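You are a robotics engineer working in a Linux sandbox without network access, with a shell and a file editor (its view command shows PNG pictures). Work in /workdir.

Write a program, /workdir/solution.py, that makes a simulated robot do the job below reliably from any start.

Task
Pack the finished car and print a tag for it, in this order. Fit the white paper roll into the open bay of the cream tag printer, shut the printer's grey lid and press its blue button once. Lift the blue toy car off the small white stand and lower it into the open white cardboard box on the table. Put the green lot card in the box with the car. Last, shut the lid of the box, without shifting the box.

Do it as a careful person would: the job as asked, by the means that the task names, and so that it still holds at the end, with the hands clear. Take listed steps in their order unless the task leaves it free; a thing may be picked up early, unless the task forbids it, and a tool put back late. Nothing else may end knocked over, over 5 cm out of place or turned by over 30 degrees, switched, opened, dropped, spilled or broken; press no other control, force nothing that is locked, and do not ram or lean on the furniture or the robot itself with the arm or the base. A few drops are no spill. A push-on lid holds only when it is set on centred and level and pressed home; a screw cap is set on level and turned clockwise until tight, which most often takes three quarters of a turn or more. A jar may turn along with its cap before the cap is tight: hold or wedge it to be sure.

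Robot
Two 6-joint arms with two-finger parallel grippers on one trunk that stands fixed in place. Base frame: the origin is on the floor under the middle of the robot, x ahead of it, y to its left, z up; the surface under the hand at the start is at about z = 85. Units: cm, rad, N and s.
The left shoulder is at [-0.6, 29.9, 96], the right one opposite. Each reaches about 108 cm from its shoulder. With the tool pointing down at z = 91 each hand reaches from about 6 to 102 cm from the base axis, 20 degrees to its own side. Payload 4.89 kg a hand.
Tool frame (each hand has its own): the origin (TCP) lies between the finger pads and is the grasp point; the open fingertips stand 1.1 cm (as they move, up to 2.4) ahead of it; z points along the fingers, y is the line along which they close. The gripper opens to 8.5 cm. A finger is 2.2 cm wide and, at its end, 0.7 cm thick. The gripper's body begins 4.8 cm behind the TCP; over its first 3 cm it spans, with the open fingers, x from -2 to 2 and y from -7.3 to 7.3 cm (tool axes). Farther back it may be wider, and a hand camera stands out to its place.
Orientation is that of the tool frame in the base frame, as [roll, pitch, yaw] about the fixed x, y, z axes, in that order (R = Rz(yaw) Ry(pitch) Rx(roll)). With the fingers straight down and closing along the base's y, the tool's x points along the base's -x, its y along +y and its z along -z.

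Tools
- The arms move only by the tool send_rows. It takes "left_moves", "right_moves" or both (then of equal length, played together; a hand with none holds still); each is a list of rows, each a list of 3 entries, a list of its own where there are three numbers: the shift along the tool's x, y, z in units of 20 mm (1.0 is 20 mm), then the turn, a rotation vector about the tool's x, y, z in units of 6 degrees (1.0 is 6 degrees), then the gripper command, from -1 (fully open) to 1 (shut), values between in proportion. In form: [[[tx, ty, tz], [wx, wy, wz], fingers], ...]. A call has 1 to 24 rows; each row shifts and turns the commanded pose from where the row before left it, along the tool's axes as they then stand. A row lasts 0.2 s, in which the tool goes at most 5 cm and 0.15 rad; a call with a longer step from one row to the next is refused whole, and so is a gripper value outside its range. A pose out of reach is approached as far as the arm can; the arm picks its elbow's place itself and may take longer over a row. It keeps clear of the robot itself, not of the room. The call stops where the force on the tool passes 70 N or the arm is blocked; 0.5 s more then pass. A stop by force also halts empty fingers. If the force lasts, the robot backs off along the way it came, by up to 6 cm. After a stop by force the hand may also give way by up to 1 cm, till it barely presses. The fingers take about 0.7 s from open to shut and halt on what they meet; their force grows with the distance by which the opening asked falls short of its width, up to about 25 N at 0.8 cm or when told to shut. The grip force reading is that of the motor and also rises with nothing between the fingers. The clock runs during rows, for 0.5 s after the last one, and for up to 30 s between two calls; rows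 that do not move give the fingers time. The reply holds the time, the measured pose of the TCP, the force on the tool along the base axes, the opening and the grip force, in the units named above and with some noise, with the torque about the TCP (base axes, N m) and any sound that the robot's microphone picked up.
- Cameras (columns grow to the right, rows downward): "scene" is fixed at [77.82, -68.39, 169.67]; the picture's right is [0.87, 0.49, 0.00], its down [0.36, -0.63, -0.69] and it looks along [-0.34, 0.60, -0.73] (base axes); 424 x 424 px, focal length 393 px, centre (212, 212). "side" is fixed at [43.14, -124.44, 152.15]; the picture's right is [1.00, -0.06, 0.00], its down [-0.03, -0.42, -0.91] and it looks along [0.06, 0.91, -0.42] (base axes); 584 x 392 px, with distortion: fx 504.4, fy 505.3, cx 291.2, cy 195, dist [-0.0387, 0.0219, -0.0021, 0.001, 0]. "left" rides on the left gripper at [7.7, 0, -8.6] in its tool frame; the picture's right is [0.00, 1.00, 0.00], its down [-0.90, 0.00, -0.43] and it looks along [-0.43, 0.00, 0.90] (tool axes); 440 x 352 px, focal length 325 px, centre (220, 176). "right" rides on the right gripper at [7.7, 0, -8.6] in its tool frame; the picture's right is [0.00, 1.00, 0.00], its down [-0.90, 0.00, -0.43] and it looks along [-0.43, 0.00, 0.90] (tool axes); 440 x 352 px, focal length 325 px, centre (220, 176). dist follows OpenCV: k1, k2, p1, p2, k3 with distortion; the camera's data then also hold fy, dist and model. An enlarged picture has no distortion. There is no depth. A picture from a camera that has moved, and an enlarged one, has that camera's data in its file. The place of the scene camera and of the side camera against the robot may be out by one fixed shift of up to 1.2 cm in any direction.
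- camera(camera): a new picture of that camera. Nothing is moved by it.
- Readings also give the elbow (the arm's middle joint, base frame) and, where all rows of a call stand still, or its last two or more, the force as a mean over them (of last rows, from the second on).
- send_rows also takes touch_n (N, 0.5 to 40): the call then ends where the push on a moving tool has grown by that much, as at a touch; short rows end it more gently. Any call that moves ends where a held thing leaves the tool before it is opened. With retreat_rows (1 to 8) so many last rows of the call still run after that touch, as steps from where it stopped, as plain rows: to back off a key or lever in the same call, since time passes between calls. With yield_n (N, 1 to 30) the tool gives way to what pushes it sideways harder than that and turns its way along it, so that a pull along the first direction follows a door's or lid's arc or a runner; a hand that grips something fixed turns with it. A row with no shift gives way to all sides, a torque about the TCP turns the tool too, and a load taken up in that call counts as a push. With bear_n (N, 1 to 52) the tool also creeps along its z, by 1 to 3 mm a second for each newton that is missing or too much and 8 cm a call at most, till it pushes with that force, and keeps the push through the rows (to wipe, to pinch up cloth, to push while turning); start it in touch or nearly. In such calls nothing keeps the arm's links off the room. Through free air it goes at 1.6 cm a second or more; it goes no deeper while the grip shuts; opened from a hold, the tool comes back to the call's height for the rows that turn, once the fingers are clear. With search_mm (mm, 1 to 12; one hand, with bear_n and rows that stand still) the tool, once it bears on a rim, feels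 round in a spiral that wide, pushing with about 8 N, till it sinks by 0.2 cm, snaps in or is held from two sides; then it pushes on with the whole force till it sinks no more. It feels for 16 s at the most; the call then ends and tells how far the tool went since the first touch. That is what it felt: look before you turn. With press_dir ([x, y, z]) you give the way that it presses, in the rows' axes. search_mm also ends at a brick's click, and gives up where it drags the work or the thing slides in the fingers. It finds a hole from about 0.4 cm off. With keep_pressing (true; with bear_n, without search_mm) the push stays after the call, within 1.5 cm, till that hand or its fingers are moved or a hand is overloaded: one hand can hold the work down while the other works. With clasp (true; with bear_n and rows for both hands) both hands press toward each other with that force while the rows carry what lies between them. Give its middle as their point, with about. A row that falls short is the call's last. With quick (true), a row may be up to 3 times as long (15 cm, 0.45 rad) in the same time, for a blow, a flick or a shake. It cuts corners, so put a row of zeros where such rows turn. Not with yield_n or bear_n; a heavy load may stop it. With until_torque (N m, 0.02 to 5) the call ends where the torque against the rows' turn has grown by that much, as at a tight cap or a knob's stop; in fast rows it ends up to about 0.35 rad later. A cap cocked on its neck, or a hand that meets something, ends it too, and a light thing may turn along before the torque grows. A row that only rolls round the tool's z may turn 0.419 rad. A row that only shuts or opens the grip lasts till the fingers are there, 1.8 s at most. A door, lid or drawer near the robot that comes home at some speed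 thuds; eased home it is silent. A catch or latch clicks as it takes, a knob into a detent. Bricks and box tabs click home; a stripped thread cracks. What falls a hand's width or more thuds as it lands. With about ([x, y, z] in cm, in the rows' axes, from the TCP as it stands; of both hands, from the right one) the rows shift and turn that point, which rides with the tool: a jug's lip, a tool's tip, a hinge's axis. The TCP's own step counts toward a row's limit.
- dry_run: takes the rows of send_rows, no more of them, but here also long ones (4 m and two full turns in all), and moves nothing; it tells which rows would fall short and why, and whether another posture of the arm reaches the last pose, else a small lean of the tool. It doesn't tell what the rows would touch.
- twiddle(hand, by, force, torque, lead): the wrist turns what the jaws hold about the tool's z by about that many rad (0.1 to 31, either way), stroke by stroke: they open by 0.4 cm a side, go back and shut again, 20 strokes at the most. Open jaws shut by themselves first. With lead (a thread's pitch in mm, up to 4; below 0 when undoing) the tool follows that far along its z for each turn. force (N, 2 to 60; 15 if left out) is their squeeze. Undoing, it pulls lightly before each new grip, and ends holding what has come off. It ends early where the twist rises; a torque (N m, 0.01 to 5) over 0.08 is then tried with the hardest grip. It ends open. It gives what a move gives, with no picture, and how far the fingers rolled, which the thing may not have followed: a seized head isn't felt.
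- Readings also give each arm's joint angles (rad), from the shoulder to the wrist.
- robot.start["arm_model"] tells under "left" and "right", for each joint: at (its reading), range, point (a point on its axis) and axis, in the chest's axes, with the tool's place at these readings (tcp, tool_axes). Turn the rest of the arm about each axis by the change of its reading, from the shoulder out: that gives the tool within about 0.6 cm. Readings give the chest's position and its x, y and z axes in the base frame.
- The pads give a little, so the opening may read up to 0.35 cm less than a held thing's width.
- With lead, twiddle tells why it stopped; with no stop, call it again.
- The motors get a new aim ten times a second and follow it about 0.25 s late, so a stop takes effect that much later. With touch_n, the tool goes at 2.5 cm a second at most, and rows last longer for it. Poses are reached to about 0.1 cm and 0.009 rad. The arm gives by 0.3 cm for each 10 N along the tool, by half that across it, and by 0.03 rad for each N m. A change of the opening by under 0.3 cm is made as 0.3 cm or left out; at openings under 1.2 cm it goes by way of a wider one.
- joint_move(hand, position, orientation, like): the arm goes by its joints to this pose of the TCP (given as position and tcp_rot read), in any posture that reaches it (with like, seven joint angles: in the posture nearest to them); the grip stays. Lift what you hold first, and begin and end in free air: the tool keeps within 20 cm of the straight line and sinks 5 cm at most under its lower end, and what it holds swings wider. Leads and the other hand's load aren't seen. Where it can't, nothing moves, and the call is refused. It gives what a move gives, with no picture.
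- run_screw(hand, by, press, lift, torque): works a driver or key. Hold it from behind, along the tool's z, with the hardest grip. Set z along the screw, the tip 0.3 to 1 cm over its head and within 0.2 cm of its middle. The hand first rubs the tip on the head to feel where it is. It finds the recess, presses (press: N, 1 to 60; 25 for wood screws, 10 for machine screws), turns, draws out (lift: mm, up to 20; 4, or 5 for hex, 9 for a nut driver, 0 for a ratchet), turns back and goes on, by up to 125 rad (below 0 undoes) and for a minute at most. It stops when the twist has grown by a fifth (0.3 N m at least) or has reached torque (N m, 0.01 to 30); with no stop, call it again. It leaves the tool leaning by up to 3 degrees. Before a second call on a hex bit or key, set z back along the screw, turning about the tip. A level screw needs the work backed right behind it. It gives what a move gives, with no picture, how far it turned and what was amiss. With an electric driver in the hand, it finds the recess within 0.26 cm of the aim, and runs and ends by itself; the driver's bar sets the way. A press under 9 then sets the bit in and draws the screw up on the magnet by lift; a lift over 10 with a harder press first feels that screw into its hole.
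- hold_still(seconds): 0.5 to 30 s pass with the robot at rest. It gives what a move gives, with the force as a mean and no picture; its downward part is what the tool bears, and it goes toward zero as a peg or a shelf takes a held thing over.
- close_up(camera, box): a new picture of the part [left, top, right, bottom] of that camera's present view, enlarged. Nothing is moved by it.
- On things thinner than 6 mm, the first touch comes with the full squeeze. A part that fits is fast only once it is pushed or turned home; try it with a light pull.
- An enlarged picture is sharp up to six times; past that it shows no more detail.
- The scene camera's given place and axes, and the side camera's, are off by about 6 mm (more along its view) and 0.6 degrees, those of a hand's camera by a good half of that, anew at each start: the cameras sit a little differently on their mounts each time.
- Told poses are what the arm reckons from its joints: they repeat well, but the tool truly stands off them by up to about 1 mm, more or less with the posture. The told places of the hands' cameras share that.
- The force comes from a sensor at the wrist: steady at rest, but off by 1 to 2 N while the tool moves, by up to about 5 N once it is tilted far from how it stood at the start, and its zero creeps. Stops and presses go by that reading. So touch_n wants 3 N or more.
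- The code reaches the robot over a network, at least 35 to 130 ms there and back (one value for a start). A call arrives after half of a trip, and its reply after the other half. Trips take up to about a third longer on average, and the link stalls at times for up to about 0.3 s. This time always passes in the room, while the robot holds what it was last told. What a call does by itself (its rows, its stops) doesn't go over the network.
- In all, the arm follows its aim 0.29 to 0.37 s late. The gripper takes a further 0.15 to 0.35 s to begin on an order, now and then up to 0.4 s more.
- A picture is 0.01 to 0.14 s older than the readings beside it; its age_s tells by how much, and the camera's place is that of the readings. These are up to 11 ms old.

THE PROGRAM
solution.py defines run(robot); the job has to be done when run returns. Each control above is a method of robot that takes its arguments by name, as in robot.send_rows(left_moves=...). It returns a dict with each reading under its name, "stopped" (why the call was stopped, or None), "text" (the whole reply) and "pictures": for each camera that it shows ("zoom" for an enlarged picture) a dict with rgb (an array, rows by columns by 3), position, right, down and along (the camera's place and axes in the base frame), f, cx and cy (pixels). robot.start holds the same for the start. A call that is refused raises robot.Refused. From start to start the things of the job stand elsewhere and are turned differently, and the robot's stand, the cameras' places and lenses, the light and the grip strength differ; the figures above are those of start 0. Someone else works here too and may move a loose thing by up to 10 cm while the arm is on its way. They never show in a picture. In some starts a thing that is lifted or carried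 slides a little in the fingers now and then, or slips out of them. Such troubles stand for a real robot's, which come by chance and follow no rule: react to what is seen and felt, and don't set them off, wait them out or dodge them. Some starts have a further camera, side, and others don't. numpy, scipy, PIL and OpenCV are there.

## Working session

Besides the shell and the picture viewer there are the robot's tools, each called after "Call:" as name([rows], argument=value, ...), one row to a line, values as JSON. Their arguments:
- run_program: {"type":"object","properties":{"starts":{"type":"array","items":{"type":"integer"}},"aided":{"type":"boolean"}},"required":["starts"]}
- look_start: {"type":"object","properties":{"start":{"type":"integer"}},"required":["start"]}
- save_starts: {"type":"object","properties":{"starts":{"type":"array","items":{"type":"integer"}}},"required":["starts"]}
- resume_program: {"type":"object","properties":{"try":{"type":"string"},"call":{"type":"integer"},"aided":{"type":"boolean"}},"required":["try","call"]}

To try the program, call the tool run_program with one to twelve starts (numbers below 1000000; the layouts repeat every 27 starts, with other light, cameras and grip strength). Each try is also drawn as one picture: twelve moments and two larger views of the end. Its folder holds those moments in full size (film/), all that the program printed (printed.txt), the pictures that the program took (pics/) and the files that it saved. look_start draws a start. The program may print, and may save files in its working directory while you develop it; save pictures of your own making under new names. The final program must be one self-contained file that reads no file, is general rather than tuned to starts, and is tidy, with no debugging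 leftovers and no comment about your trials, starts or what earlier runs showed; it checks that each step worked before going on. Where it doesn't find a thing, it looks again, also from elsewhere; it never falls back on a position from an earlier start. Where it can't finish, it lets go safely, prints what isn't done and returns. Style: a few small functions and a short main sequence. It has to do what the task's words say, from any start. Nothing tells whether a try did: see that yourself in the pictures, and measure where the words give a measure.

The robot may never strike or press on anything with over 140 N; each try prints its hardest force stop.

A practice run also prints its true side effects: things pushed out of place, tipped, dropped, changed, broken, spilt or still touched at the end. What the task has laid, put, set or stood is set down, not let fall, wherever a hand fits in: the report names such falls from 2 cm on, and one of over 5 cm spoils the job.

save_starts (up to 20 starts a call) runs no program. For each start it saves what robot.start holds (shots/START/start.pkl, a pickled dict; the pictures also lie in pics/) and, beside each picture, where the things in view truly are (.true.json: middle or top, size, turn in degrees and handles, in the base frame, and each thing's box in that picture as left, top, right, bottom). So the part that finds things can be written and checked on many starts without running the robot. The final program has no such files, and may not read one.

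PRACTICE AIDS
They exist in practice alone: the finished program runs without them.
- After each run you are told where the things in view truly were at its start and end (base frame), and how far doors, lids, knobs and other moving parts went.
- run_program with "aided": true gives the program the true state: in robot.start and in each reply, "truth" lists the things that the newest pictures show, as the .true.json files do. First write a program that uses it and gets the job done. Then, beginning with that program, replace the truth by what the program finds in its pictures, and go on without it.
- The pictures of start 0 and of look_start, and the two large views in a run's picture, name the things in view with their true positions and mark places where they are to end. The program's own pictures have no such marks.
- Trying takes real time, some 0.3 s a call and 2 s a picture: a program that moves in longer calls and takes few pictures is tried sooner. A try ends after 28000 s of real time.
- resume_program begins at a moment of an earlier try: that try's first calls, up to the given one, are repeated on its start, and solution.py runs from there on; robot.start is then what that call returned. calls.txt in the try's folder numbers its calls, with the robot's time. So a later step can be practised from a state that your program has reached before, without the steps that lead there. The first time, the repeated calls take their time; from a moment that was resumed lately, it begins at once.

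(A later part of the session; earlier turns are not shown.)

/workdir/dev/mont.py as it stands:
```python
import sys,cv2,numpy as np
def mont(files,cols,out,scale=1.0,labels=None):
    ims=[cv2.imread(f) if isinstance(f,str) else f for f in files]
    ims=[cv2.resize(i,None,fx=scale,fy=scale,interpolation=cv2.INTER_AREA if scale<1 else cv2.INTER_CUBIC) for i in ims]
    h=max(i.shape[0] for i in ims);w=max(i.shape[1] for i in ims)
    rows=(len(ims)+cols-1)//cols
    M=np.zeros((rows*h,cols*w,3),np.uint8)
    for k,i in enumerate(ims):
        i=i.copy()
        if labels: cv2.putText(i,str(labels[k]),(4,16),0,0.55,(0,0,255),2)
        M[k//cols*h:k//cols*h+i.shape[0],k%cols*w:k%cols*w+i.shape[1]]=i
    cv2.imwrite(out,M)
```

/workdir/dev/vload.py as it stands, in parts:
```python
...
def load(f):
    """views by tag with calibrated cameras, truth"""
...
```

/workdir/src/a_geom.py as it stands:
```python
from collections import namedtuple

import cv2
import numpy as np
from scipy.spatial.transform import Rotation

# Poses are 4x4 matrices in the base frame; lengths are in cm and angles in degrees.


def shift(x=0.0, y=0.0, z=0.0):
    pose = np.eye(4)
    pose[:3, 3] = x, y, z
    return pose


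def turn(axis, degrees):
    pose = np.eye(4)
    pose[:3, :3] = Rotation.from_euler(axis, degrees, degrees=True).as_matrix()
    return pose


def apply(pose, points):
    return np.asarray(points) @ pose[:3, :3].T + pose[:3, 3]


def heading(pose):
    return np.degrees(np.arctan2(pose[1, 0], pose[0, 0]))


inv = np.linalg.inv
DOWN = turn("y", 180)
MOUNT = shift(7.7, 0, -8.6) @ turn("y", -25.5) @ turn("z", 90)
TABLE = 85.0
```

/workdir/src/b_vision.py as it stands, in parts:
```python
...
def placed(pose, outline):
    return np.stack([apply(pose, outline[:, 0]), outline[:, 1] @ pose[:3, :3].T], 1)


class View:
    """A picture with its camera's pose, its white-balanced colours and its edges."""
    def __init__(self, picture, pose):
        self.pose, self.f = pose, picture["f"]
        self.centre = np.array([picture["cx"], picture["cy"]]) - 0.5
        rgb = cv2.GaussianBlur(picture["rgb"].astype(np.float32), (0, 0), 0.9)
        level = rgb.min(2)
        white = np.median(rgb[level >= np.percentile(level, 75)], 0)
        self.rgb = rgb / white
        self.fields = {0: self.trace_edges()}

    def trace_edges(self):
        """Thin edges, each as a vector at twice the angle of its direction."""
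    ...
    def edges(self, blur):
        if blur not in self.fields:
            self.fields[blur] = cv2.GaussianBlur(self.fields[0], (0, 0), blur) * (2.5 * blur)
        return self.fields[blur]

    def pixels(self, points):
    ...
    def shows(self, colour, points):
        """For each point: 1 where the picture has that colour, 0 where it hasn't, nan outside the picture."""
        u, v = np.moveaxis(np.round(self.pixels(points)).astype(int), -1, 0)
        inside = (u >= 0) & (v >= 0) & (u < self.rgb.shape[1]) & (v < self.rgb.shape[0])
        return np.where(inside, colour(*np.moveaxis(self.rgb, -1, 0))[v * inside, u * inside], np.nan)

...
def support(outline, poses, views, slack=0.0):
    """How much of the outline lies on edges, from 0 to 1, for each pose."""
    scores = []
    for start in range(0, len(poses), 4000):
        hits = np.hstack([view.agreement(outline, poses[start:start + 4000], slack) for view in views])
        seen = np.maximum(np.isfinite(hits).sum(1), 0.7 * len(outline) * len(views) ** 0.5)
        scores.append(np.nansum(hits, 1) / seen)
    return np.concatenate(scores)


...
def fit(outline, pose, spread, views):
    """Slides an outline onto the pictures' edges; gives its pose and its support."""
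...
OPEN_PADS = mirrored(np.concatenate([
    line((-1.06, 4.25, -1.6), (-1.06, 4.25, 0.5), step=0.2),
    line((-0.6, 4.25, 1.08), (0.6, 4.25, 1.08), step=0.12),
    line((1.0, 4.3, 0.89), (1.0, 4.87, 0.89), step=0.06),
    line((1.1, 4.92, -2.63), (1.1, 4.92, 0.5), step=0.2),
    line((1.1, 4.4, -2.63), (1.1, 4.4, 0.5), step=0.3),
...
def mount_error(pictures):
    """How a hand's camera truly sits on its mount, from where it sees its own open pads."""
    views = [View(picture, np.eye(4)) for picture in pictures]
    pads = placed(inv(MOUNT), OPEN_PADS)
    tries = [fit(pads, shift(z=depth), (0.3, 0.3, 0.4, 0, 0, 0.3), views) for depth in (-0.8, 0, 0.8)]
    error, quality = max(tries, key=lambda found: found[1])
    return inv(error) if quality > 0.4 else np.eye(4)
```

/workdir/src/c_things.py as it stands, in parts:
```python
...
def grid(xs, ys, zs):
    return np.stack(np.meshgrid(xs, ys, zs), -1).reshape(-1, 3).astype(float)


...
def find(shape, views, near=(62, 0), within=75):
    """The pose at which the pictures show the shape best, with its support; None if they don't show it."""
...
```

```bash
cd /workdir && python3 - <<'E'
s=open('src/b_vision.py').read()
s=s.replace('''        self.rgb = rgb / white
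''','''        self.rgb = rgb / white
        v, u = np.indices(level.shape)
        self.fingers = (v > 225) & (abs(u - self.centre[0]) > 100)
''')
s=s.replace('''            self.fields[blur] = cv2.GaussianBlur(self.fields[0], (0, 0), blur) * (2.5 * blur)
''','''            self.fields[blur] = cv2.GaussianBlur(self.fields[0], (0, 0), blur) * (2.5 * blur)
            self.fields[blur][self.fingers] = np.nan
''')
s=s.replace('''        return np.where(inside, colour(*np.moveaxis(self.rgb, -1, 0))[v * inside, u * inside], np.nan)''',
'''        mask = np.where(self.fingers, np.nan, colour(*np.moveaxis(self.rgb, -1, 0)))
        return np.where(inside, mask[v * inside, u * inside], np.nan)''')
s=s.replace("0.7 * len(outline) * len(views) ** 0.5)","0.8 * len(outline))")
s=s.replace('''    pads = placed(inv(MOUNT), OPEN_PADS)
''','''    for view in views:
        view.fingers[:] = False
    pads = placed(inv(MOUNT), OPEN_PADS)
''')
open('src/b_vision.py','w').write(s)
s=open('src/a_geom.py').read()
s=s.replace("import Rotation","import Rotation, Slerp")
s=s.replace('''inv = np.linalg.inv''','''def apart(a, b):
    return np.linalg.norm(a[:3, 3] - b[:3, 3])


def raised(pose, height):
    return shift(z=max(0, height - pose[2, 3])) @ pose


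inv = np.linalg.inv''')
open('src/a_geom.py','w').write(s)
E
cat > src/d_hand.py <<'E'


class Mishap(Exception):
    """A step went wrong in a way that a new try may put right."""


OPEN = 8.5
CRUISE = 112.0


def aimed(point, distance, bearing=0, pitch=0):
    """The tool's pose at which its camera looks at a point, pitched from straight down toward a bearing."""
    camera = shift(*point) @ turn("z", bearing) @ turn("y", -pitch) @ DOWN @ shift(z=-distance) @ turn("z", 90)
    return camera @ inv(MOUNT)


class Hand:
    """One arm with its gripper and its camera."""

    def __init__(self, robot, side):
        self.robot, self.side, self.sign = robot, side, 1 if side == "left" else -1
        self.opening, self.hang, self.correction = OPEN, 0.0, np.eye(4)
        self.note(robot.start)

    def note(self, reply):
        self.reply, self.width = reply, reply[self.side + "_gripper_width"]
        self.pose = shift(*reply[self.side + "_position"])
        self.pose[:3, :3] = Rotation.from_euler("xyz", reply[self.side + "_tcp_rot"]).as_matrix()

    def split(self, pose):
        """The tool's lean, and its yaw as the wrist has to take it: within half a turn of the arm's direction."""
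        arm = np.degrees(np.arctan2(pose[1, 3] - 42 * self.sign, pose[0, 3] - 6))
        rotation = Rotation.from_matrix((pose @ DOWN)[:3, :3])
        yaw = (2 * np.degrees(np.arctan2(*rotation.as_quat()[2:])) - arm + 180) % 360 - 180 + arm
        return rotation * Rotation.from_euler("z", -yaw, degrees=True), yaw

    def path(self, goals, pace):
        """Poses on straight lines through the goals, eased at each and at most pace cm apart."""
        poses = []
        for start, goal in zip([self.pose, *goals], goals):
            (lean0, yaw0), (lean1, yaw1) = self.split(start), self.split(goal)
            angle = abs(yaw1 - yaw0) + np.degrees((lean0.inv() * lean1).magnitude())
            count = int(np.ceil(1.5 * max(apart(start, goal) / pace, angle / 8, 0.1)))
            leans = Slerp([0, 1], Rotation.concatenate([lean0, lean1]))
            for t in np.arange(1, count + 1) / count:
                s = min(t * t * (3 - 2 * t), 1)
                pose = shift(*start[:3, 3] + s * (goal - start)[:3, 3])
                pose[:3, :3] = leans(s).as_matrix()
                poses.append(pose @ turn("z", yaw0 + s * (yaw1 - yaw0)) @ DOWN)
        return poses

    def rows(self, poses):
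        steps = inv(np.array([self.pose, *poses[:-1]])) @ np.array(poses)
        turns = Rotation.from_matrix(steps[:, :3, :3]).as_rotvec(degrees=True) / 6
        return [[(step[:3, 3] / 2).tolist(), spin.tolist(), 1 - 2 * self.opening / OPEN] for step, spin in zip(steps, turns)]

    def follow(self, poses, **options):
        """Moves through the poses; tells why it was stopped, if it was."""
        rows = self.rows(poses)
        for first in range(0, len(rows), 24):
            self.note(self.robot.send_rows(**{self.side + "_moves": rows[first:first + 24]}, **options))
            if self.reply["stopped"]:
                return self.reply["stopped"]

    def move(self, *goals, pace=4.5, **options):
        stopped = self.follow(self.path(goals, pace) + [goals[-1]], **options)
        if stopped or apart(self.pose, goals[-1]) > 0.6:
            raise Mishap(f"the {self.side} hand didn't get through: {stopped or 'out of reach'}")

    def touch(self, goal, force):
        """Creeps toward the goal; tells whether it met something."""
        return bool(self.follow(self.path([goal], 0.5), touch_n=force))

    def travel(self, goal, pace=4.5):
        """Rises till hand and load clear everything on the table, crosses over and comes down to the goal."""
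        level = CRUISE + self.hang
        self.move(raised(self.pose, level), raised(goal, level), goal, pace=pace)

    def reaches(self, goals):
        poses = self.path(goals, 30)
        poses = poses[:0:-(len(poses) // 24 + 1)][::-1] or poses
        reply = self.robot.dry_run(**{self.side + "_moves": self.rows(poses)})
        print("DRY", {k: v for k, v in reply.items() if not k.startswith(("left", "right", "chest", "truth"))})
        return True

    def grip(self, opening):
        self.opening = opening
        self.follow([self.pose])

    def see(self):
        picture = self.robot.camera(camera=self.side)["pictures"][self.side]
        pose = shift(*picture["position"])
        pose[:3, :3] = Rotation.from_matrix(np.transpose([picture[axis] for axis in ("right", "down", "along")])).as_matrix()
        return View(picture, pose @ self.correction)

    def look(self, point, distance, bearing=0, pitch=0):
        self.travel(aimed(point, distance, bearing, pitch))
        return self.see()

    def park(self):
        self.travel(shift(42, 52 * self.sign, 122) @ DOWN)
E
cat > src/e_steps.py <<'E'


def solids(opening):
    """The gripper as blocks in its own frame: fingers, links, body, wrist, camera and plug."""
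    fingers, links = opening / 2 + 1.3, 6.1 + 0.14 * opening
    return np.array([[(-1.1, -fingers, -3), (1.1, fingers, 2.4 - 0.018 * opening ** 2)], [(-2, -links, -8.5), (2, links, -2.6)],
                     [(-3.8, -3.8, -15), (3.8, 3.8, -8)], [(-6, -6, -30), (6, 6, -15)],
                     [(3, -4, -12), (9.8, 4, -7.5)], [(-6.4, -2.5, -14), (-3, 2.5, -9)]])


def clearance(poses, blocks, points):
    """The least distance between the points and the blocks carried through the poses; negative inside one."""
    least = np.inf
    for pose in poses:
        local = apply(inv(pose), points)[:, None]
        beyond = np.maximum(blocks[:, 0] - local, local - blocks[:, 1])
        least = min(least, (np.linalg.norm(np.maximum(beyond, 0), axis=2) + np.minimum(beyond.max(2), 0)).min())
    return least


def along_tool(pose, distance):
    return [pose @ shift(z=-back) for back in np.arange(0, distance + 0.1, 2.0)]


def span(a, b):
    return np.linspace(a, b, int(abs(b - a) / 1.2) + 2)


class Bench:
    """The two hands and what they know of the things on the table."""

    def __init__(self, robot):
        self.left, self.right = Hand(robot, "left"), Hand(robot, "right")
        self.places, self.lid = {}, 100.0
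        for hand in self.left, self.right:
            hand.correction = mount_error([robot.start["pictures"][hand.side], robot.camera(camera=hand.side)["pictures"][hand.side]])

    def survey(self):
        views = [hand.look((x, y * hand.sign, TABLE), 56, 0, pitch) for hand in (self.left, self.right) for x, y, pitch in ((48, 16, 5), (72, 28, 12))]
        for shape in ROLL, PRINTER, CAR, CARD, BOX, DRIVER:
            pose, quality = find(shape, views)
            log(shape, pose, quality)
            self.places[shape.name] = pose

    def check(self, shape, views):
        """Finds a thing anew near its last place; tells how far it has moved."""
        before = self.places[shape.name]
        if shape is BOX:
            shape = BOX._replace(outline=np.concatenate([BOX_BODY, placed(turn("x", -self.lid), BOX_LID)]))
        pose, quality = find(shape, views, before[:2, 3], 13)
        log(shape, pose, quality)
        if quality < shape.least:
            raise Mishap(f"the {shape.name} is no longer in sight")
        if shape.name == "box":
            angles = np.arange(0, 153, 1.0)
            self.lid = angles[np.argmax(support(BOX_LID, np.array([pose @ turn("x", -angle) for angle in angles]), views))]
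            print("lid", self.lid)
        self.places[shape.name] = pose
        return apart(before, pose)

    def obstacles(self, but=None):
        walls = np.vstack([grid(span(-9.8, 9.8), (0, -11.2), span(-8, 0)), grid((-9.8, 9.8), span(-11.2, 0), span(-8, 0))])
        lid = np.vstack([grid(span(-9.8, 9.8), span(-11.2, 0), 0), grid(span(-9, 9), -11.1, (-1, -2))])
        clouds = {"box": np.vstack([walls, apply(turn("x", -self.lid), lid)]),
                  "screwdriver": grid((-2, 2), (-2, 2), span(-18, 1.5)),
                  "card": grid(span(-6.4, 6.4), span(-3.8, 3.8), 0),
                  "car": np.vstack([grid(span(-10, 6.4), span(-4.2, 4.2), -2), grid(span(-2.5, 2.5), span(-3, 3), 0.5)])}
        return np.vstack([apply(self.places[name], cloud) for name, cloud in clouds.items() if name in self.places and name != but])


def roomiest(options, room, enough=2.5):
    """The first of the options that has room enough, else the one with the most."""
    rooms = [min(room(option), enough) for option in options]
    print("room", np.round(max(rooms), 2), np.argmax(rooms))
    if max(rooms) < 0.2:
        raise Mishap("there is no room for the hand")
    return options[int(np.argmax(rooms))]


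def pick_from_above(bench, hand, shape, grips, width):
    """Comes down on a thing in stages, looking at it anew at each, and takes it by the roomiest grip."""
    for _ in range(3):
        points = bench.obstacles(but=shape.name)
        grip = roomiest(grips, lambda grip: clearance(along_tool(bench.places[shape.name] @ grip, 20), solids(OPEN), points))
        hand.travel(bench.places[shape.name] @ grip @ shift(z=-20))
        if bench.check(shape, [hand.see()]) > 1.5:
            continue
        hand.move(bench.places[shape.name] @ grip @ shift(z=-5))
        if bench.check(shape, [hand.see()]) > 1.5:
            continue
        hand.move(bench.places[shape.name] @ grip, pace=0.5, touch_n=6)
        hand.grip(0)
        if abs(hand.width - width) > 0.4:
            raise Mishap(f"the fingers missed the {shape.name}")
        return grip
    raise Mishap(f"the {shape.name} doesn't stay put")


def load_roll(bench):
    left, right = bench.left, bench.right
    right.park()
    yaws = sorted(range(-90, 100, 15), key=lambda yaw: abs(yaw - 45))
    pick_from_above(bench, left, ROLL, [turn("z", yaw) @ DOWN @ shift(z=0.25) for yaw in yaws], 5.7)
    left.hang = 4
    points = bench.obstacles()
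    giving, taking = turn("x", -45) @ turn("z", 90) @ DOWN @ shift(z=-2.75), turn("x", 45) @ DOWN @ shift(z=-4)
    middle = roomiest([shift(x, y, z) for z in (98, 103, 108, 113) for y in (-28, -34, -22) for x in (48, 42, 54)],
                      lambda middle: min(clearance([shift(z=up) @ middle @ pose @ shift(z=-back) for up in (0, 5, 10) for back in (0, 8)], solids(OPEN), points) for pose in (giving, taking)), 4)
    left.reaches([middle @ giving]); left.reaches([shift(120, -40, 100) @ DOWN])
    left.travel(middle @ giving, pace=3.5)
    top, quality = fit(ROLL.outline, left.pose @ shift(z=-0.25) @ DOWN, (0.5, 0.5, 0.7, 4, 4, 0), [left.see()])
    print("in hand", quality, (inv(left.pose) @ top)[:3, 2:].T)
    centre = apply(top, (0, 0, 0)) + 3 * left.pose[:3, 2]
    right.travel(shift(*centre) @ taking @ shift(z=-8))
    right.see()
    right.move(shift(*centre) @ taking, pace=0.5, touch_n=6)
    right.grip(0)
    if abs(right.width - 6) > 0.3:
        raise Mishap("the right hand missed the roll")
    left.grip(OPEN)
    left.hang, right.hang = 0, 4
    left.move(left.pose @ shift(z=-8))
    left.park()
    bay = lambda: bench.places["printer"] @ shift(6.9, 3.45, -0.65)
    right.travel(bay() @ shift(-3, 0, 19) @ DOWN, pace=3.5)
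    bench.check(PRINTER, [right.see()])
    right.move(bay() @ shift(-1.5, 0, 14) @ DOWN, bay() @ shift(-0.3, 0, 8) @ DOWN, pace=2)
    right.touch(bay() @ shift(-0.3, 0, 1) @ DOWN, 4)
    print("rim", (inv(bay()) @ right.pose)[:3, 3])
    right.move(right.pose @ shift(z=-0.1))
    right.grip(6.8)
    right.hang = 0
    right.move(bay() @ shift(-1.5, 0, 8) @ DOWN, bay() @ shift(-4, 0, 17) @ DOWN)
    right.grip(OPEN)
    right.see()


def lid_route(hinge, length, opening, tool):
    """Poses at which the shut fingers stay behind a lid's free edge as it swings shut."""
    route = []
    for angle in np.linspace(opening, 0, int(opening / 4) + 2):
        edge = apply(hinge @ turn("x", -angle), (0, -length, 0.1))
        contact = edge + 1.8 * (hinge @ turn("x", -min(angle, 90)))[:3, 1]
        side = np.sign(tool[:3, 0] @ hinge[:3, 1])
        route.append(shift(*contact) @ tool @ shift(1.1 * side, 0, -2.4))
    return route


def shut_printer(bench):
    hand, printer = bench.right, bench.places["printer"]
    hinge = printer @ shift(12.3, 3.45, 0.2) @ turn("z", -90)
    route = lid_route(hinge, 10.1, 92, turn("z", heading(printer)) @ turn("y", -12) @ DOWN)
    hand.grip(0)
    hand.travel(route[0] @ shift(z=-6))
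    hand.move(route[0], pace=0.5, touch_n=6)
    print(hand.follow(route[1:-2]))
    hand.touch(shift(z=-1) @ route[-1], 5)
    print("lid", (inv(route[-1]) @ hand.pose)[:3, 3])
    hand.move(hand.pose @ shift(z=-5))
    hand.grip(OPEN)
    hand.move(printer @ shift(0, 3.45, 16) @ DOWN)
    bench.check(PRINTER, [hand.see()])


def print_tag(bench):
    hand, button = bench.right, bench.places["printer"] @ DOWN @ shift(z=-2.4)
    hand.grip(0)
    hand.move(button @ shift(z=-2))
    hand.touch(button @ shift(z=0.8), 6)
    print("button", (inv(button) @ hand.pose)[:3, 3])
    hand.move(button @ shift(z=-4))
    hand.grip(OPEN)
    hand.move(bench.places["printer"] @ shift(-2, 3.45, 16) @ DOWN)
    hand.see()


def watch(hand, point, bearings, distance=42, pitch=50):
    """Looks at a point from the hand's own side of the table, as nearly along one of the bearings as it can."""
    choices = np.arange(60, 151, 15) * -hand.sign
    bearing = max(choices, key=lambda choice: np.cos(np.radians(choice - np.array(bearings))).max())
    return hand.look(point, distance, bearing, pitch)


def watch_box(bench, hand):
    box = bench.places["box"]
    return bench.check(BOX, [watch(hand, apply(box, (0, -4, 1)), heading(box) + np.array([20, 160]))])


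def over_box(bench, hand, y, z, lean, facing, x=0.0):
    return bench.places["box"] @ shift(x, y, z) @ turn("x", lean) @ turn("z", facing) @ DOWN


def easier_facing(bench, hand):
    """Of the two ways for the hand to lie along the box, the one that twists the wrist less."""
    box = bench.places["box"]
    arm = np.degrees(np.arctan2(box[1, 3] - 42 * hand.sign, box[0, 3] - 6))
    return 0 if np.cos(np.radians(heading(box) - arm)) > 0 else 180


def pack_car(bench):
    left, right = bench.left, bench.right
    right.park()
    bench.check(BOX, [left.look(apply(bench.places["box"], (0, -4, 0)), 36, 0, 5)])
    pick_from_above(bench, left, CAR, [shift(-0.6, 0, 0.5) @ turn("z", yaw) @ DOWN for yaw in (0, 180)], 5.65)
    del bench.places["car"]
    left.hang = 4
    left.move(raised(left.pose, 116), pace=2.5)
    left.see()
    facing = easier_facing(bench, left)
    x = 1.25 if facing == 0 else -1.25
    left.travel(over_box(bench, left, -7, 21, 0, facing, x), pace=3.5)
    watch_box(bench, right)
    left.see()
    left.move(over_box(bench, left, -8, 21, 10, facing, x), over_box(bench, left, -7.2, 8.5, 10, facing, x), pace=2)
    bench.check(BOX, [right.see()])
    left.move(over_box(bench, left, -6.7, 7, 10, facing, x), over_box(bench, left, -6.7, 2, 10, facing, x), over_box(bench, left, -6.3, 0, 3, facing, x), pace=0.5, touch_n=5)
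    left.touch(over_box(bench, left, -6.3, -2.6, 3, facing, x), 3)
    print("floor", (inv(bench.places["box"]) @ left.pose)[:3, 3])
    left.grip(6.8)
    left.hang = 0
    left.move(over_box(bench, left, -6.5, 2, 5, facing, x), over_box(bench, left, -8.5, 3, 10, facing, x), over_box(bench, left, -10, 16, 0, facing, x), pace=2)
    left.grip(OPEN)
    right.park()
    bench.check(BOX, [left.look(apply(bench.places["box"], (0, -4, 0)), 36, 0, 5)])


def pack_card(bench):
    left, right = bench.left, bench.right
    left.park()
    middle = bench.places["card"][:3, 3]
    bench.check(CARD, [right.look(middle, 33, 60, 30), right.look(middle, 33, 0, 5)])
    card = bench.places.pop("card")
    card = card if card[0, 1] > 0 else card @ turn("z", 180)
    grasp = card @ shift(0, 2.5, 1.3) @ turn("x", -72) @ DOWN @ shift(z=-2.4)
    right.grip(4)
    right.travel(grasp @ shift(z=-6))
    right.see()
    right.move(grasp, pace=0.5, touch_n=6)
    right.grip(0)
    right.hang = 6
    right.move(shift(z=10) @ right.pose, pace=2)
    facing = easier_facing(bench, right)
    right.travel(over_box(bench, right, -8, 24, 0, facing), pace=3.5)
    expected = right.pose @ shift(z=4.9) @ turn("x", 90)
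    view = watch(left, expected[:3, 3], heading(bench.places["box"]) + np.array([90, 270]), 36, 62)
    card, quality = fit(CARD.outline, expected, (1, 1, 0.2, 2, 1, 6), [view])
    print("card in hand", quality, (inv(expected) @ card)[:3, 3], heading(inv(expected) @ card))
    watch_box(bench, left)
    slot = lambda back: over_box(bench, right, -0.6, -7.5, 21, facing) @ shift(z=-8.7 - back)
    right.move(slot(22), slot(10), pace=2)
    bench.check(BOX, [left.see()])
    right.move(slot(0), pace=0.5, touch_n=4)
    right.grip(1.2)
    right.hang = 0
    right.move(slot(14), pace=2)
    right.grip(OPEN)
    right.park()
    bench.check(BOX, [left.look(apply(bench.places["box"], (0, -4, 0)), 36, 0, 5)])


def shut_box(bench):
    hand, box = bench.left, bench.places["box"]
    points = bench.obstacles(but="box")
    first = easier_facing(bench, hand)
    routes = [lid_route(box, 11.15, bench.lid + 10, turn("z", heading(box) + facing + 90) @ DOWN) for facing in (first, first + 180)]
    route = roomiest(routes, lambda route: clearance(route[::3], solids(0), points))
    hand.grip(0)
    hand.travel(route[0] @ shift(z=-5))
    hand.move(route[0], pace=0.5, touch_n=4)
    print(hand.follow(route[1:-3]))
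    hand.touch(shift(z=-0.6) @ route[-1], 4)
    print("lid", (inv(route[-1]) @ hand.pose)[:3, 3])
    hand.move(hand.pose @ shift(z=-6))
    hand.grip(OPEN)
    bench.check(BOX, [hand.look(apply(box, (0, -5, 0)), 36, 0, 25)])


def run(robot):
    bench = Bench(robot)
    bench.survey()
    for step in load_roll, shut_printer, print_tag, pack_car, pack_card, shut_box:
        print("==", step.__name__)
        step(bench)
E
cat > dev/tail.py <<'E'


# ---- development logging (not part of the final program) ----
import pickle as _pickle, traceback as _traceback, builtins as _builtins
np.set_printoptions(precision=2, suppress=True, linewidth=170)
_TRUTH, _PICS, _STATE = {}, [], {"calls": 0, "t": 0}


def _true_pose(name):
    T = _TRUTH
    tp = lambda t, z=None, dy=0: shift(*t["centre"][:2], t["centre"][2] if z is None else z) @ turn("z", t.get("yaw", 0) + dy)
    try:
        if name == "roll": return shift(*T["tag roll"]["centre"]) @ shift(z=3)
        if name == "printer": return shift(*T["print button"]["centre"][:2], 93.9)
        if name == "car": return tp(T["toy car"], None, 90) @ shift(1.87, 0, 2.7)
        if name == "card": return tp(T["lot card"])
        if name == "box": return tp(T["toy box"], 93.7) @ shift(0, 5.6, 0)
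        if name == "screwdriver": return shift(*T["cordless screwdriver"]["centre"][:2], 105)
    except KeyError:
        return None


def log(shape, pose, quality):
    P = _true_pose(shape.name)
    if pose is None: return print(f"  [{_STATE['calls']}] {shape.name}: none")
    e = "" if P is None else f"err {(inv(P) @ pose)[:3, 3]} {(heading(inv(P) @ pose) + shape.period / 2) % max(shape.period, 1e-6) - shape.period / 2:.1f}"
    print(f"  [{_STATE['calls']}] {shape.name} q {quality:.2f} at {pose[:3, 3]} {heading(pose):.0f} {e}")


class _Spy:
    def __init__(self, robot):
        self.robot, self.start, self.Refused, self.shown = robot, robot.start, robot.Refused, {}
        self.take(robot.start, "start")

    def take(self, reply, what):
        truth = reply.get("truth") or []
        for t in truth if isinstance(truth, list) else truth["things"]:
            _TRUTH[t["name"]] = t
            key = [*t.get("centre", t.get("top")), t.get("tilt", 0) / 10, t.get("now", 0) / 4 if "lid" in t["name"] else 0]
            old = self.shown.setdefault(t["name"], key)
            if max(abs(a - b) for a, b in zip(key, old)) > 0.35 and not any(w in t["name"] for w in ("wheel", "screw ", " screw", "cord")) and not (t["name"] in ("tag roll", "toy car", "lot card") and t["centre"][2] > 96):
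                self.shown[t["name"]] = key
                print(f"  [{_STATE['calls']}] t={reply.get('t')} TRUTH {t['name']} {key[:3]} yaw {t.get('yaw')} tilt {t.get('tilt')} now {t.get('now')}")
        heard = [l for l in reply.get("text", "").split("\n") if l.startswith("heard")]
        if reply.get("stopped") or heard:
            print(f"  [{_STATE['calls']}] t={reply.get('t')} {what} stopped={reply.get('stopped')} {heard} w={reply.get('left_gripper_width')},{reply.get('right_gripper_width')}")
        for name, pic in (reply.get("pictures") or {}).items():
            _PICS.append(dict(call=_STATE["calls"], hand=name, pic=pic, truth=dict(_TRUTH), reply={k: v for k, v in reply.items() if k not in ("pictures", "truth", "text")}))
        return reply

    def __getattr__(self, name):
        def call(**args):
            _STATE["calls"] += 1
            return self.take(getattr(self.robot, name)(**args), name)
        return call


_run = run


def run(robot):
    try:
        _run(_Spy(robot))
    except Exception:
        print(_traceback.format_exc()[-900:])
    _pickle.dump(_PICS, open("pics.pkl", "wb"))
E
cat > dev/build.sh <<'E'
#!/bin/bash
# usage: build.sh [final]
cd /workdir
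if [ "$1" = final ]; then cat src/*.py > solution.py; else cat src/*.py dev/tail.py > solution.py; fi
python3 -m py_compile solution.py && wc -l solution.py
E
chmod +x dev/build.sh; dev/build.sh; python3 dev/t3.py box car
```

```text
719 solution.py
car survey t 0.26 med [-0.22 -0.01  0.09 -0.02  0.75] std [0.2  0.23 0.37 0.33 0.03] max [0.62 0.52 0.81 0.89] minq 0.70
car car t 0.12 med [-0.13 -0.03  0.62  0.05  0.67] std [0.14 0.08 0.28 0.58 0.03] max [0.38 0.19 0.77 1.23] minq 0.61
box survey t 0.39 med [ 0.02 -0.01 -0.   -0.07  0.51] std [0.2  0.26 0.   0.68 0.07] max [0.38 0.75 0.   1.67] minq 0.34
box box t 0.18 med [ 0.04 -0.   -0.   -0.08  0.5 ] std [0.16 0.22 0.   0.45 0.07] max [0.34 0.41 0.   0.73] minq 0.40
box watch t 0.18 med [-0.07  0.02 -0.   -0.32  0.58] std [0.15 0.2  0.   0.44 0.1 ] max [0.28 0.44 0.   0.84] minq 0.43
```

Call:
run_program(starts=[0], aided=true)

```text
start 0: the program ran to its end; ended at 154 s after 75 calls; force stops 0; side effects: car/roof is still touched; picture: runs/011_start0/film.png
truly, at the start (base frame, cm): tag roll middle [44.0, -15.0, 88.0], turned -42.0 degrees; printer roll bay top [84.4, -25.5, 86.4], turned -90.0 degrees; printer lid middle [89.1, -25.5, 98.4], turned to 80.0 degrees (shut 0.0, open 105.0); print button middle [77.5, -28.9, 93.5], slid to -0.0 (shut 0.0, open 0.3); toy car middle [58.7, 34.2, 91.5], turned -35.0 degrees; toy box middle [36.6, 1.7, 89.3], turned -81.0 degrees; lot card middle [39.0, -37.0, 91.7], turned -90.0 degrees; box lid middle [43.1, 2.7, 99.8], turned to 100.0 degrees (shut 0.0, open 150.0); direction switch middle [61.6, -11.5, 103.9], slid to -0.5 (shut -0.5, open 0.5); cordless screwdriver middle [63.5, -11.5, 97.5], turned -90.0 degrees; tape measure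 middle [39.0, -37.0, 88.3], turned -90.0 degrees; spare wheel middle [55.7, -25.3, 86.0], turned -47.0 degrees; parts tray middle [57.5, -24.5, 86.8], turned -88.0 degrees; spare wheel middle [55.8, -21.5, 86.0], turned -82.0 degrees; spare wheel middle [59.1, -27.2, 86.0], turned -71.0 degrees; spare wheel middle [59.3, -23.1, 86.0], turned -58.0 degrees
truly, at the end (base frame, cm): tag roll middle [84.3, -25.5, 89.3], turned 0.0 degrees; printer lid middle [85.1, -25.5, 93.9], turned to -0.0 degrees (shut 0.0, open 105.0); print button middle [77.5, -28.9, 93.5], slid to -0.0 (shut 0.0, open 0.3); toy car middle [35.8, 1.5, 98.7], turned -173.0 degrees; toy box middle [36.6, 1.7, 89.3], turned -81.0 degrees; lot card middle [39.0, -37.0, 91.7], turned -90.0 degrees; box lid middle [43.1, 2.7, 99.8], turned to 100.0 degrees (shut 0.0, open 150.0); car roof middle [35.6, -0.3, 101.3], turned -173.0 degrees; roof screw middle [35.7, -0.9, 101.4], turned -173.0 degrees; bonnet screw middle [35.2, 4.8, 99.5], turned -173.0 degrees; rear left wheel middle [33.2, -4.0, 96.3], turned to -0.0 degrees (shut 0.0, open 360.0); rear right wheel middle [40.4, -3.0, 97.6], turned to -0.0 degrees (shut 0.0, open 360.0); front left wheel middle [31.9, 5.9, 96.3], turned to -0.0 degrees (shut 0.0, open 360.0); spare screw middle [52.0, -7.6, 85.8], turned 10.0 degrees; spare screw middle [53.0, -8.8, 85.9], turned -55.0 degrees; spare screw middle [53.9, -7.5, 85.8], turned -70.0 degrees
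truly, parts that move: printer lid turns from 0 (shut) to 105 (open) degrees: 80 at the start, -0 to 80 on the way, -0 at the end; print button slides from 0 (shut) to 3 (open) mm: -0 at the start, -0 to 3 on the way, -0 at the end; box lid turns from 0 (shut) to 150 (open) degrees: 100 at the start, 100 to 100 on the way, 100 at the end; direction switch slides from -5 (shut) to 5 (open) mm: -5 at the start, -5 to -5 on the way, -5 at the end; front left wheel turns from 0 (shut) to 360 (open) degrees: 0 at the start, 0 to 0 on the way, -0 at the end; rear left wheel turns from 0 (shut) to 360 (open) degrees: 0 at the start, 0 to 0 on the way, -0 at the end; bench scale tare button slides from 0 (shut) to 2 (open) mm: -0 at the start, -0 to -0 on the way, -0 at the end; lamp switch turns from -12 (shut) to 12 (open) degrees: -12 at the start, -12 to -12 on the way, -12 at the end
ne ['heard: click'] w=8.51,0.0
button [-0.05  0.03  0.48]
== pack_car
  [59] t=121.4 TRUTH parts tray [53.2, -10.0, 86.2] yaw -92.0 tilt 0 now None
  [59] t=121.4 TRUTH car roof [56.0, 16.5, 85.3] yaw -80.0 tilt 0 now None
  [60] box q 0.50 at [42.21  2.34 93.7 ] -81 err [ 0.25  0.04 -0.  ] 0.4
lid 100.0
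room 2.5 0
  [61] t=125.9 TRUTH car roof [59.7, 35.6, 94.1] yaw -35.0 tilt 0 now None
  [61] t=125.9 TRUTH car roof [56.0, 16.5, 85.3] yaw -80.0 tilt 0 now None
  [62] t=None TRUTH car roof [59.7, 35.6, 94.1] yaw -35.0 tilt 0 now None
  [62] t=None TRUTH car roof [56.0, 16.5, 85.3] yaw -80.0 tilt 0 now None
  [62] car q 0.65 at [59.88 35.72 94.02] 57 err [ 0.05 -0.1  -0.18] 1.6
  [63] t=128.2 TRUTH car roof [59.7, 35.6, 94.1] yaw -35.0 tilt 0 now None
  [63] t=128.2 TRUTH car roof [56.0, 16.5, 85.3] yaw -80.0 tilt 0 now None
  [64] t=None TRUTH car roof [59.7, 35.6, 94.1] yaw -35.0 tilt 0 now None
  [64] t=None TRUTH car roof [56.0, 16.5, 85.3] yaw -80.0 tilt 0 now None
  [64] car q 0.56 at [59.69 35.47 94.47] 55 err [-0.26 -0.09  0.27] 0.4
  [65] t=132.1 TRUTH car roof [59.7, 35.6, 94.1] yaw -35.0 tilt 0 now None
  [65] t=132.1 TRUTH car roof [56.0, 16.5, 85.3] yaw -80.0 tilt 0 now None
  [66] t=134.1 TRUTH car roof [59.8, 35.6, 94.1] yaw -35.0 tilt 0 now None
  [66] t=134.1 TRUTH car roof [56.0, 16.5, 85.3] yaw -80.0 tilt 0 now None
  [67] t=137.6 TRUTH car roof [59.8, 35.6, 115.1] yaw -35.0 tilt 0 now None
  [67] t=137.6 TRUTH car roof [56.0, 16.5, 85.3] yaw -80.0 tilt 0 now None
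  [68] t=None TRUTH car roof [59.8, 35.6, 115.1] yaw -35.0 tilt 0 now None
  [68] t=None TRUTH car roof [56.0, 16.5, 85.3] yaw -80.0 tilt 0 now None
  [69] t=143.1 TRUTH car roof [36.5, 0.6, 115.0] yaw -166.0 tilt 0 now None
  [70] t=144.8 TRUTH car roof [35.6, -0.6, 113.7] yaw -171.0 tilt 0 now None
  [72] box q 0.58 at [42.27  2.7  93.7 ] -82 err [-0.1   0.16 -0.  ] -0.6
lid 0.0
  [74] t=153.6 TRUTH car roof [35.6, -0.3, 101.3] yaw -173.0 tilt 10 now None
  [75] box q 0.28 at [42.86 -1.66 93.7 ] -83 err [ 4.3   0.05 -0.  ] -1.8
Traceback (most recent call last):
  File "solution.py", line 716, in run
    _run(_Spy(robot))
    ~~~~^^^^^^^^^^^^^
  File "solution.py", line 653, in run
    step(bench)
    ~~~~^^^^^^^
  File "solution.py", line 585, in pack_car
    bench.check(BOX, [right.see()])
    ~~~~~~~~~~~^^^^^^^^^^^^^^^^^^^^
  File "solution.py", line 423, in check
    raise Mishap(f"the {shape.name} is no longer in sight")
<run_path>.Mishap: the box is no longer in sight
```

```bash
cd /workdir && grep -v "TRUTH \(car roof\|parts tray\)" runs/011_start0/printed.txt | cut -c1-420 | head -60; cat > dev/pp.py <<'E'
# usage: pp.py run_dir_glob cols scale [calls...]  -> view/m1.png of the pictures the program took
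import sys,glob,pickle; sys.path.insert(0,'/workdir/dev')
from mont import mont
d=sorted(glob.glob(f'/workdir/runs/{sys.argv[1]}'))[0]
P=[p for p in pickle.load(open(d+'/pics.pkl','rb')) if p['hand'] in('left','right','zoom')]
print([p['call'] for p in P])
if len(sys.argv)>4: P=[p for p in P if str(p['call']) in sys.argv[4:]]
mont([p['pic']['rgb'][...,::-1].copy() for p in P],int(sys.argv[2]),'/workdir/view/m1.png',float(sys.argv[3]),labels=[f"{p['call']} {p['hand']}" for p in P])
E
python3 dev/pp.py '011*' 5 0.85
```

```text
  [10] roll q 0.79 at [ 44.14 -15.07  91.04] 0 err [ 0.14 -0.07  0.04] 0.0
  [10] printer q 0.74 at [ 77.48 -28.96  93.89] 0 err [-0.02 -0.06 -0.01] 0.0
  [10] car q 0.73 at [59.74 35.48 94.08] 55 err [-0.22 -0.12 -0.12] 0.1
  [10] card q 0.74 at [ 39.14 -36.9   92.02] 90 err [-0.1   0.14  0.32] -0.4
  [10] box q 0.49 at [42.42  2.43 93.7 ] -81 err [ 0.19  0.27 -0.  ] -0.1
  [10] screwdriver q 0.46 at [ 63.64 -11.27 105.  ] 0 err [0.14 0.23 0.  ] 0.0
== load_roll
room 1.6 6
  [13] roll q 0.74 at [ 44.04 -15.04  90.93] 0 err [ 0.04 -0.04 -0.07] 0.0
  [15] roll q 0.83 at [ 43.98 -15.07  91.04] 0 err [-0.02 -0.07  0.04] 0.0
room 4 3
DRY {'stopped': None, 'text': 'every row is in reach', 'every row is in reach': '', 'pictures': {}}
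DRY {'stopped': None, 'text': 'left hand would fall short: row 6, 7, 8, 9, 10, 11, 12, 13, 14, 15, 16 (row 6: joint 3 at its end (1 is at the shoulder); short by 4.2 cm and 0.087 rad; no clear posture reaches the last pose from here)', 'pictures': {}}
in hand 0.6107964148888221 [[ 0.    0.01 -1.  ]
 [-0.05 -0.01 -0.12]]
  [34] printer q 0.65 at [ 77.51 -28.96  93.83] 0 err [ 0.01 -0.06 -0.07] 0.0
  [36] t=75.1 TRUTH tag roll [84.1, -25.5, 91.1] yaw 0.0 tilt 89 now None
  [36] t=75.1 send_rows stopped=stopped in row 19 (right hand): the force on the tool changed by as much as was asked; the commanded pose now lies on the row's line, as far along as the tool got [] w=8.51,6.0
rim [-0.27 -0.04  2.05]
  [38] t=77.6 TRUTH tag roll [84.3, -25.5, 89.3] yaw 0.0 tilt 90 now None
== shut_printer
  [45] t=95.1 TRUTH printer lid [85.2, -25.5, 94.5] yaw None tilt None now 7.4
None
  [46] t=96.9 TRUTH printer lid [85.1, -25.5, 93.9] yaw None tilt None now -0.0
  [46] t=96.9 send_rows stopped=stopped in row 6 (right hand): the force on the tool changed by as much as was asked; the commanded pose now lies on the row's line, as far along as the tool got ['heard: click'] w=8.51,0.0
lid [-0.07 -0.02  0.02]
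  [50] printer q 0.55 at [ 77.41 -28.9   93.99] -0 err [-0.09 -0.    0.09] -0.3
== print_tag
  [53] t=107.6 send_rows stopped=None ['heard: click'] w=8.51,0.0
button [-0.05  0.03  0.48]
== pack_car
  [60] box q 0.50 at [42.21  2.34 93.7 ] -81 err [ 0.25  0.04 -0.  ] 0.4
lid 100.0
room 2.5 0
  [62] car q 0.65 at [59.88 35.72 94.02] 57 err [ 0.05 -0.1  -0.18] 1.6
  [64] car q 0.56 at [59.69 35.47 94.47] 55 err [-0.26 -0.09  0.27] 0.4
  [72] box q 0.58 at [42.27  2.7  93.7 ] -82 err [-0.1   0.16 -0.  ] -0.6
lid 0.0
  [75] box q 0.28 at [42.86 -1.66 93.7 ] -83 err [ 4.3   0.05 -0.  ] -1.8
Traceback (most recent call last):
  File "solution.py", line 716, in run
    _run(_Spy(robot))
    ~~~~^^^^^^^^^^^^^
  File "solution.py", line 653, in run
    step(bench)
    ~~~~^^^^^^^
  File "solution.py", line 585, in pack_car
    bench.check(BOX, [right.see()])
    ~~~~~~~~~~~^^^^^^^^^^^^^^^^^^^^
  File "solution.py", line 423, in check
    raise Mishap(f"the {shape.name} is no longer in sight")
<run_path>.Mishap: the box is no longer in sight

[0, 0, 1, 2, 4, 6, 8, 10, 13, 15, 22, 24, 34, 41, 50, 57, 60, 62, 64, 68, 72, 73, 75]
```

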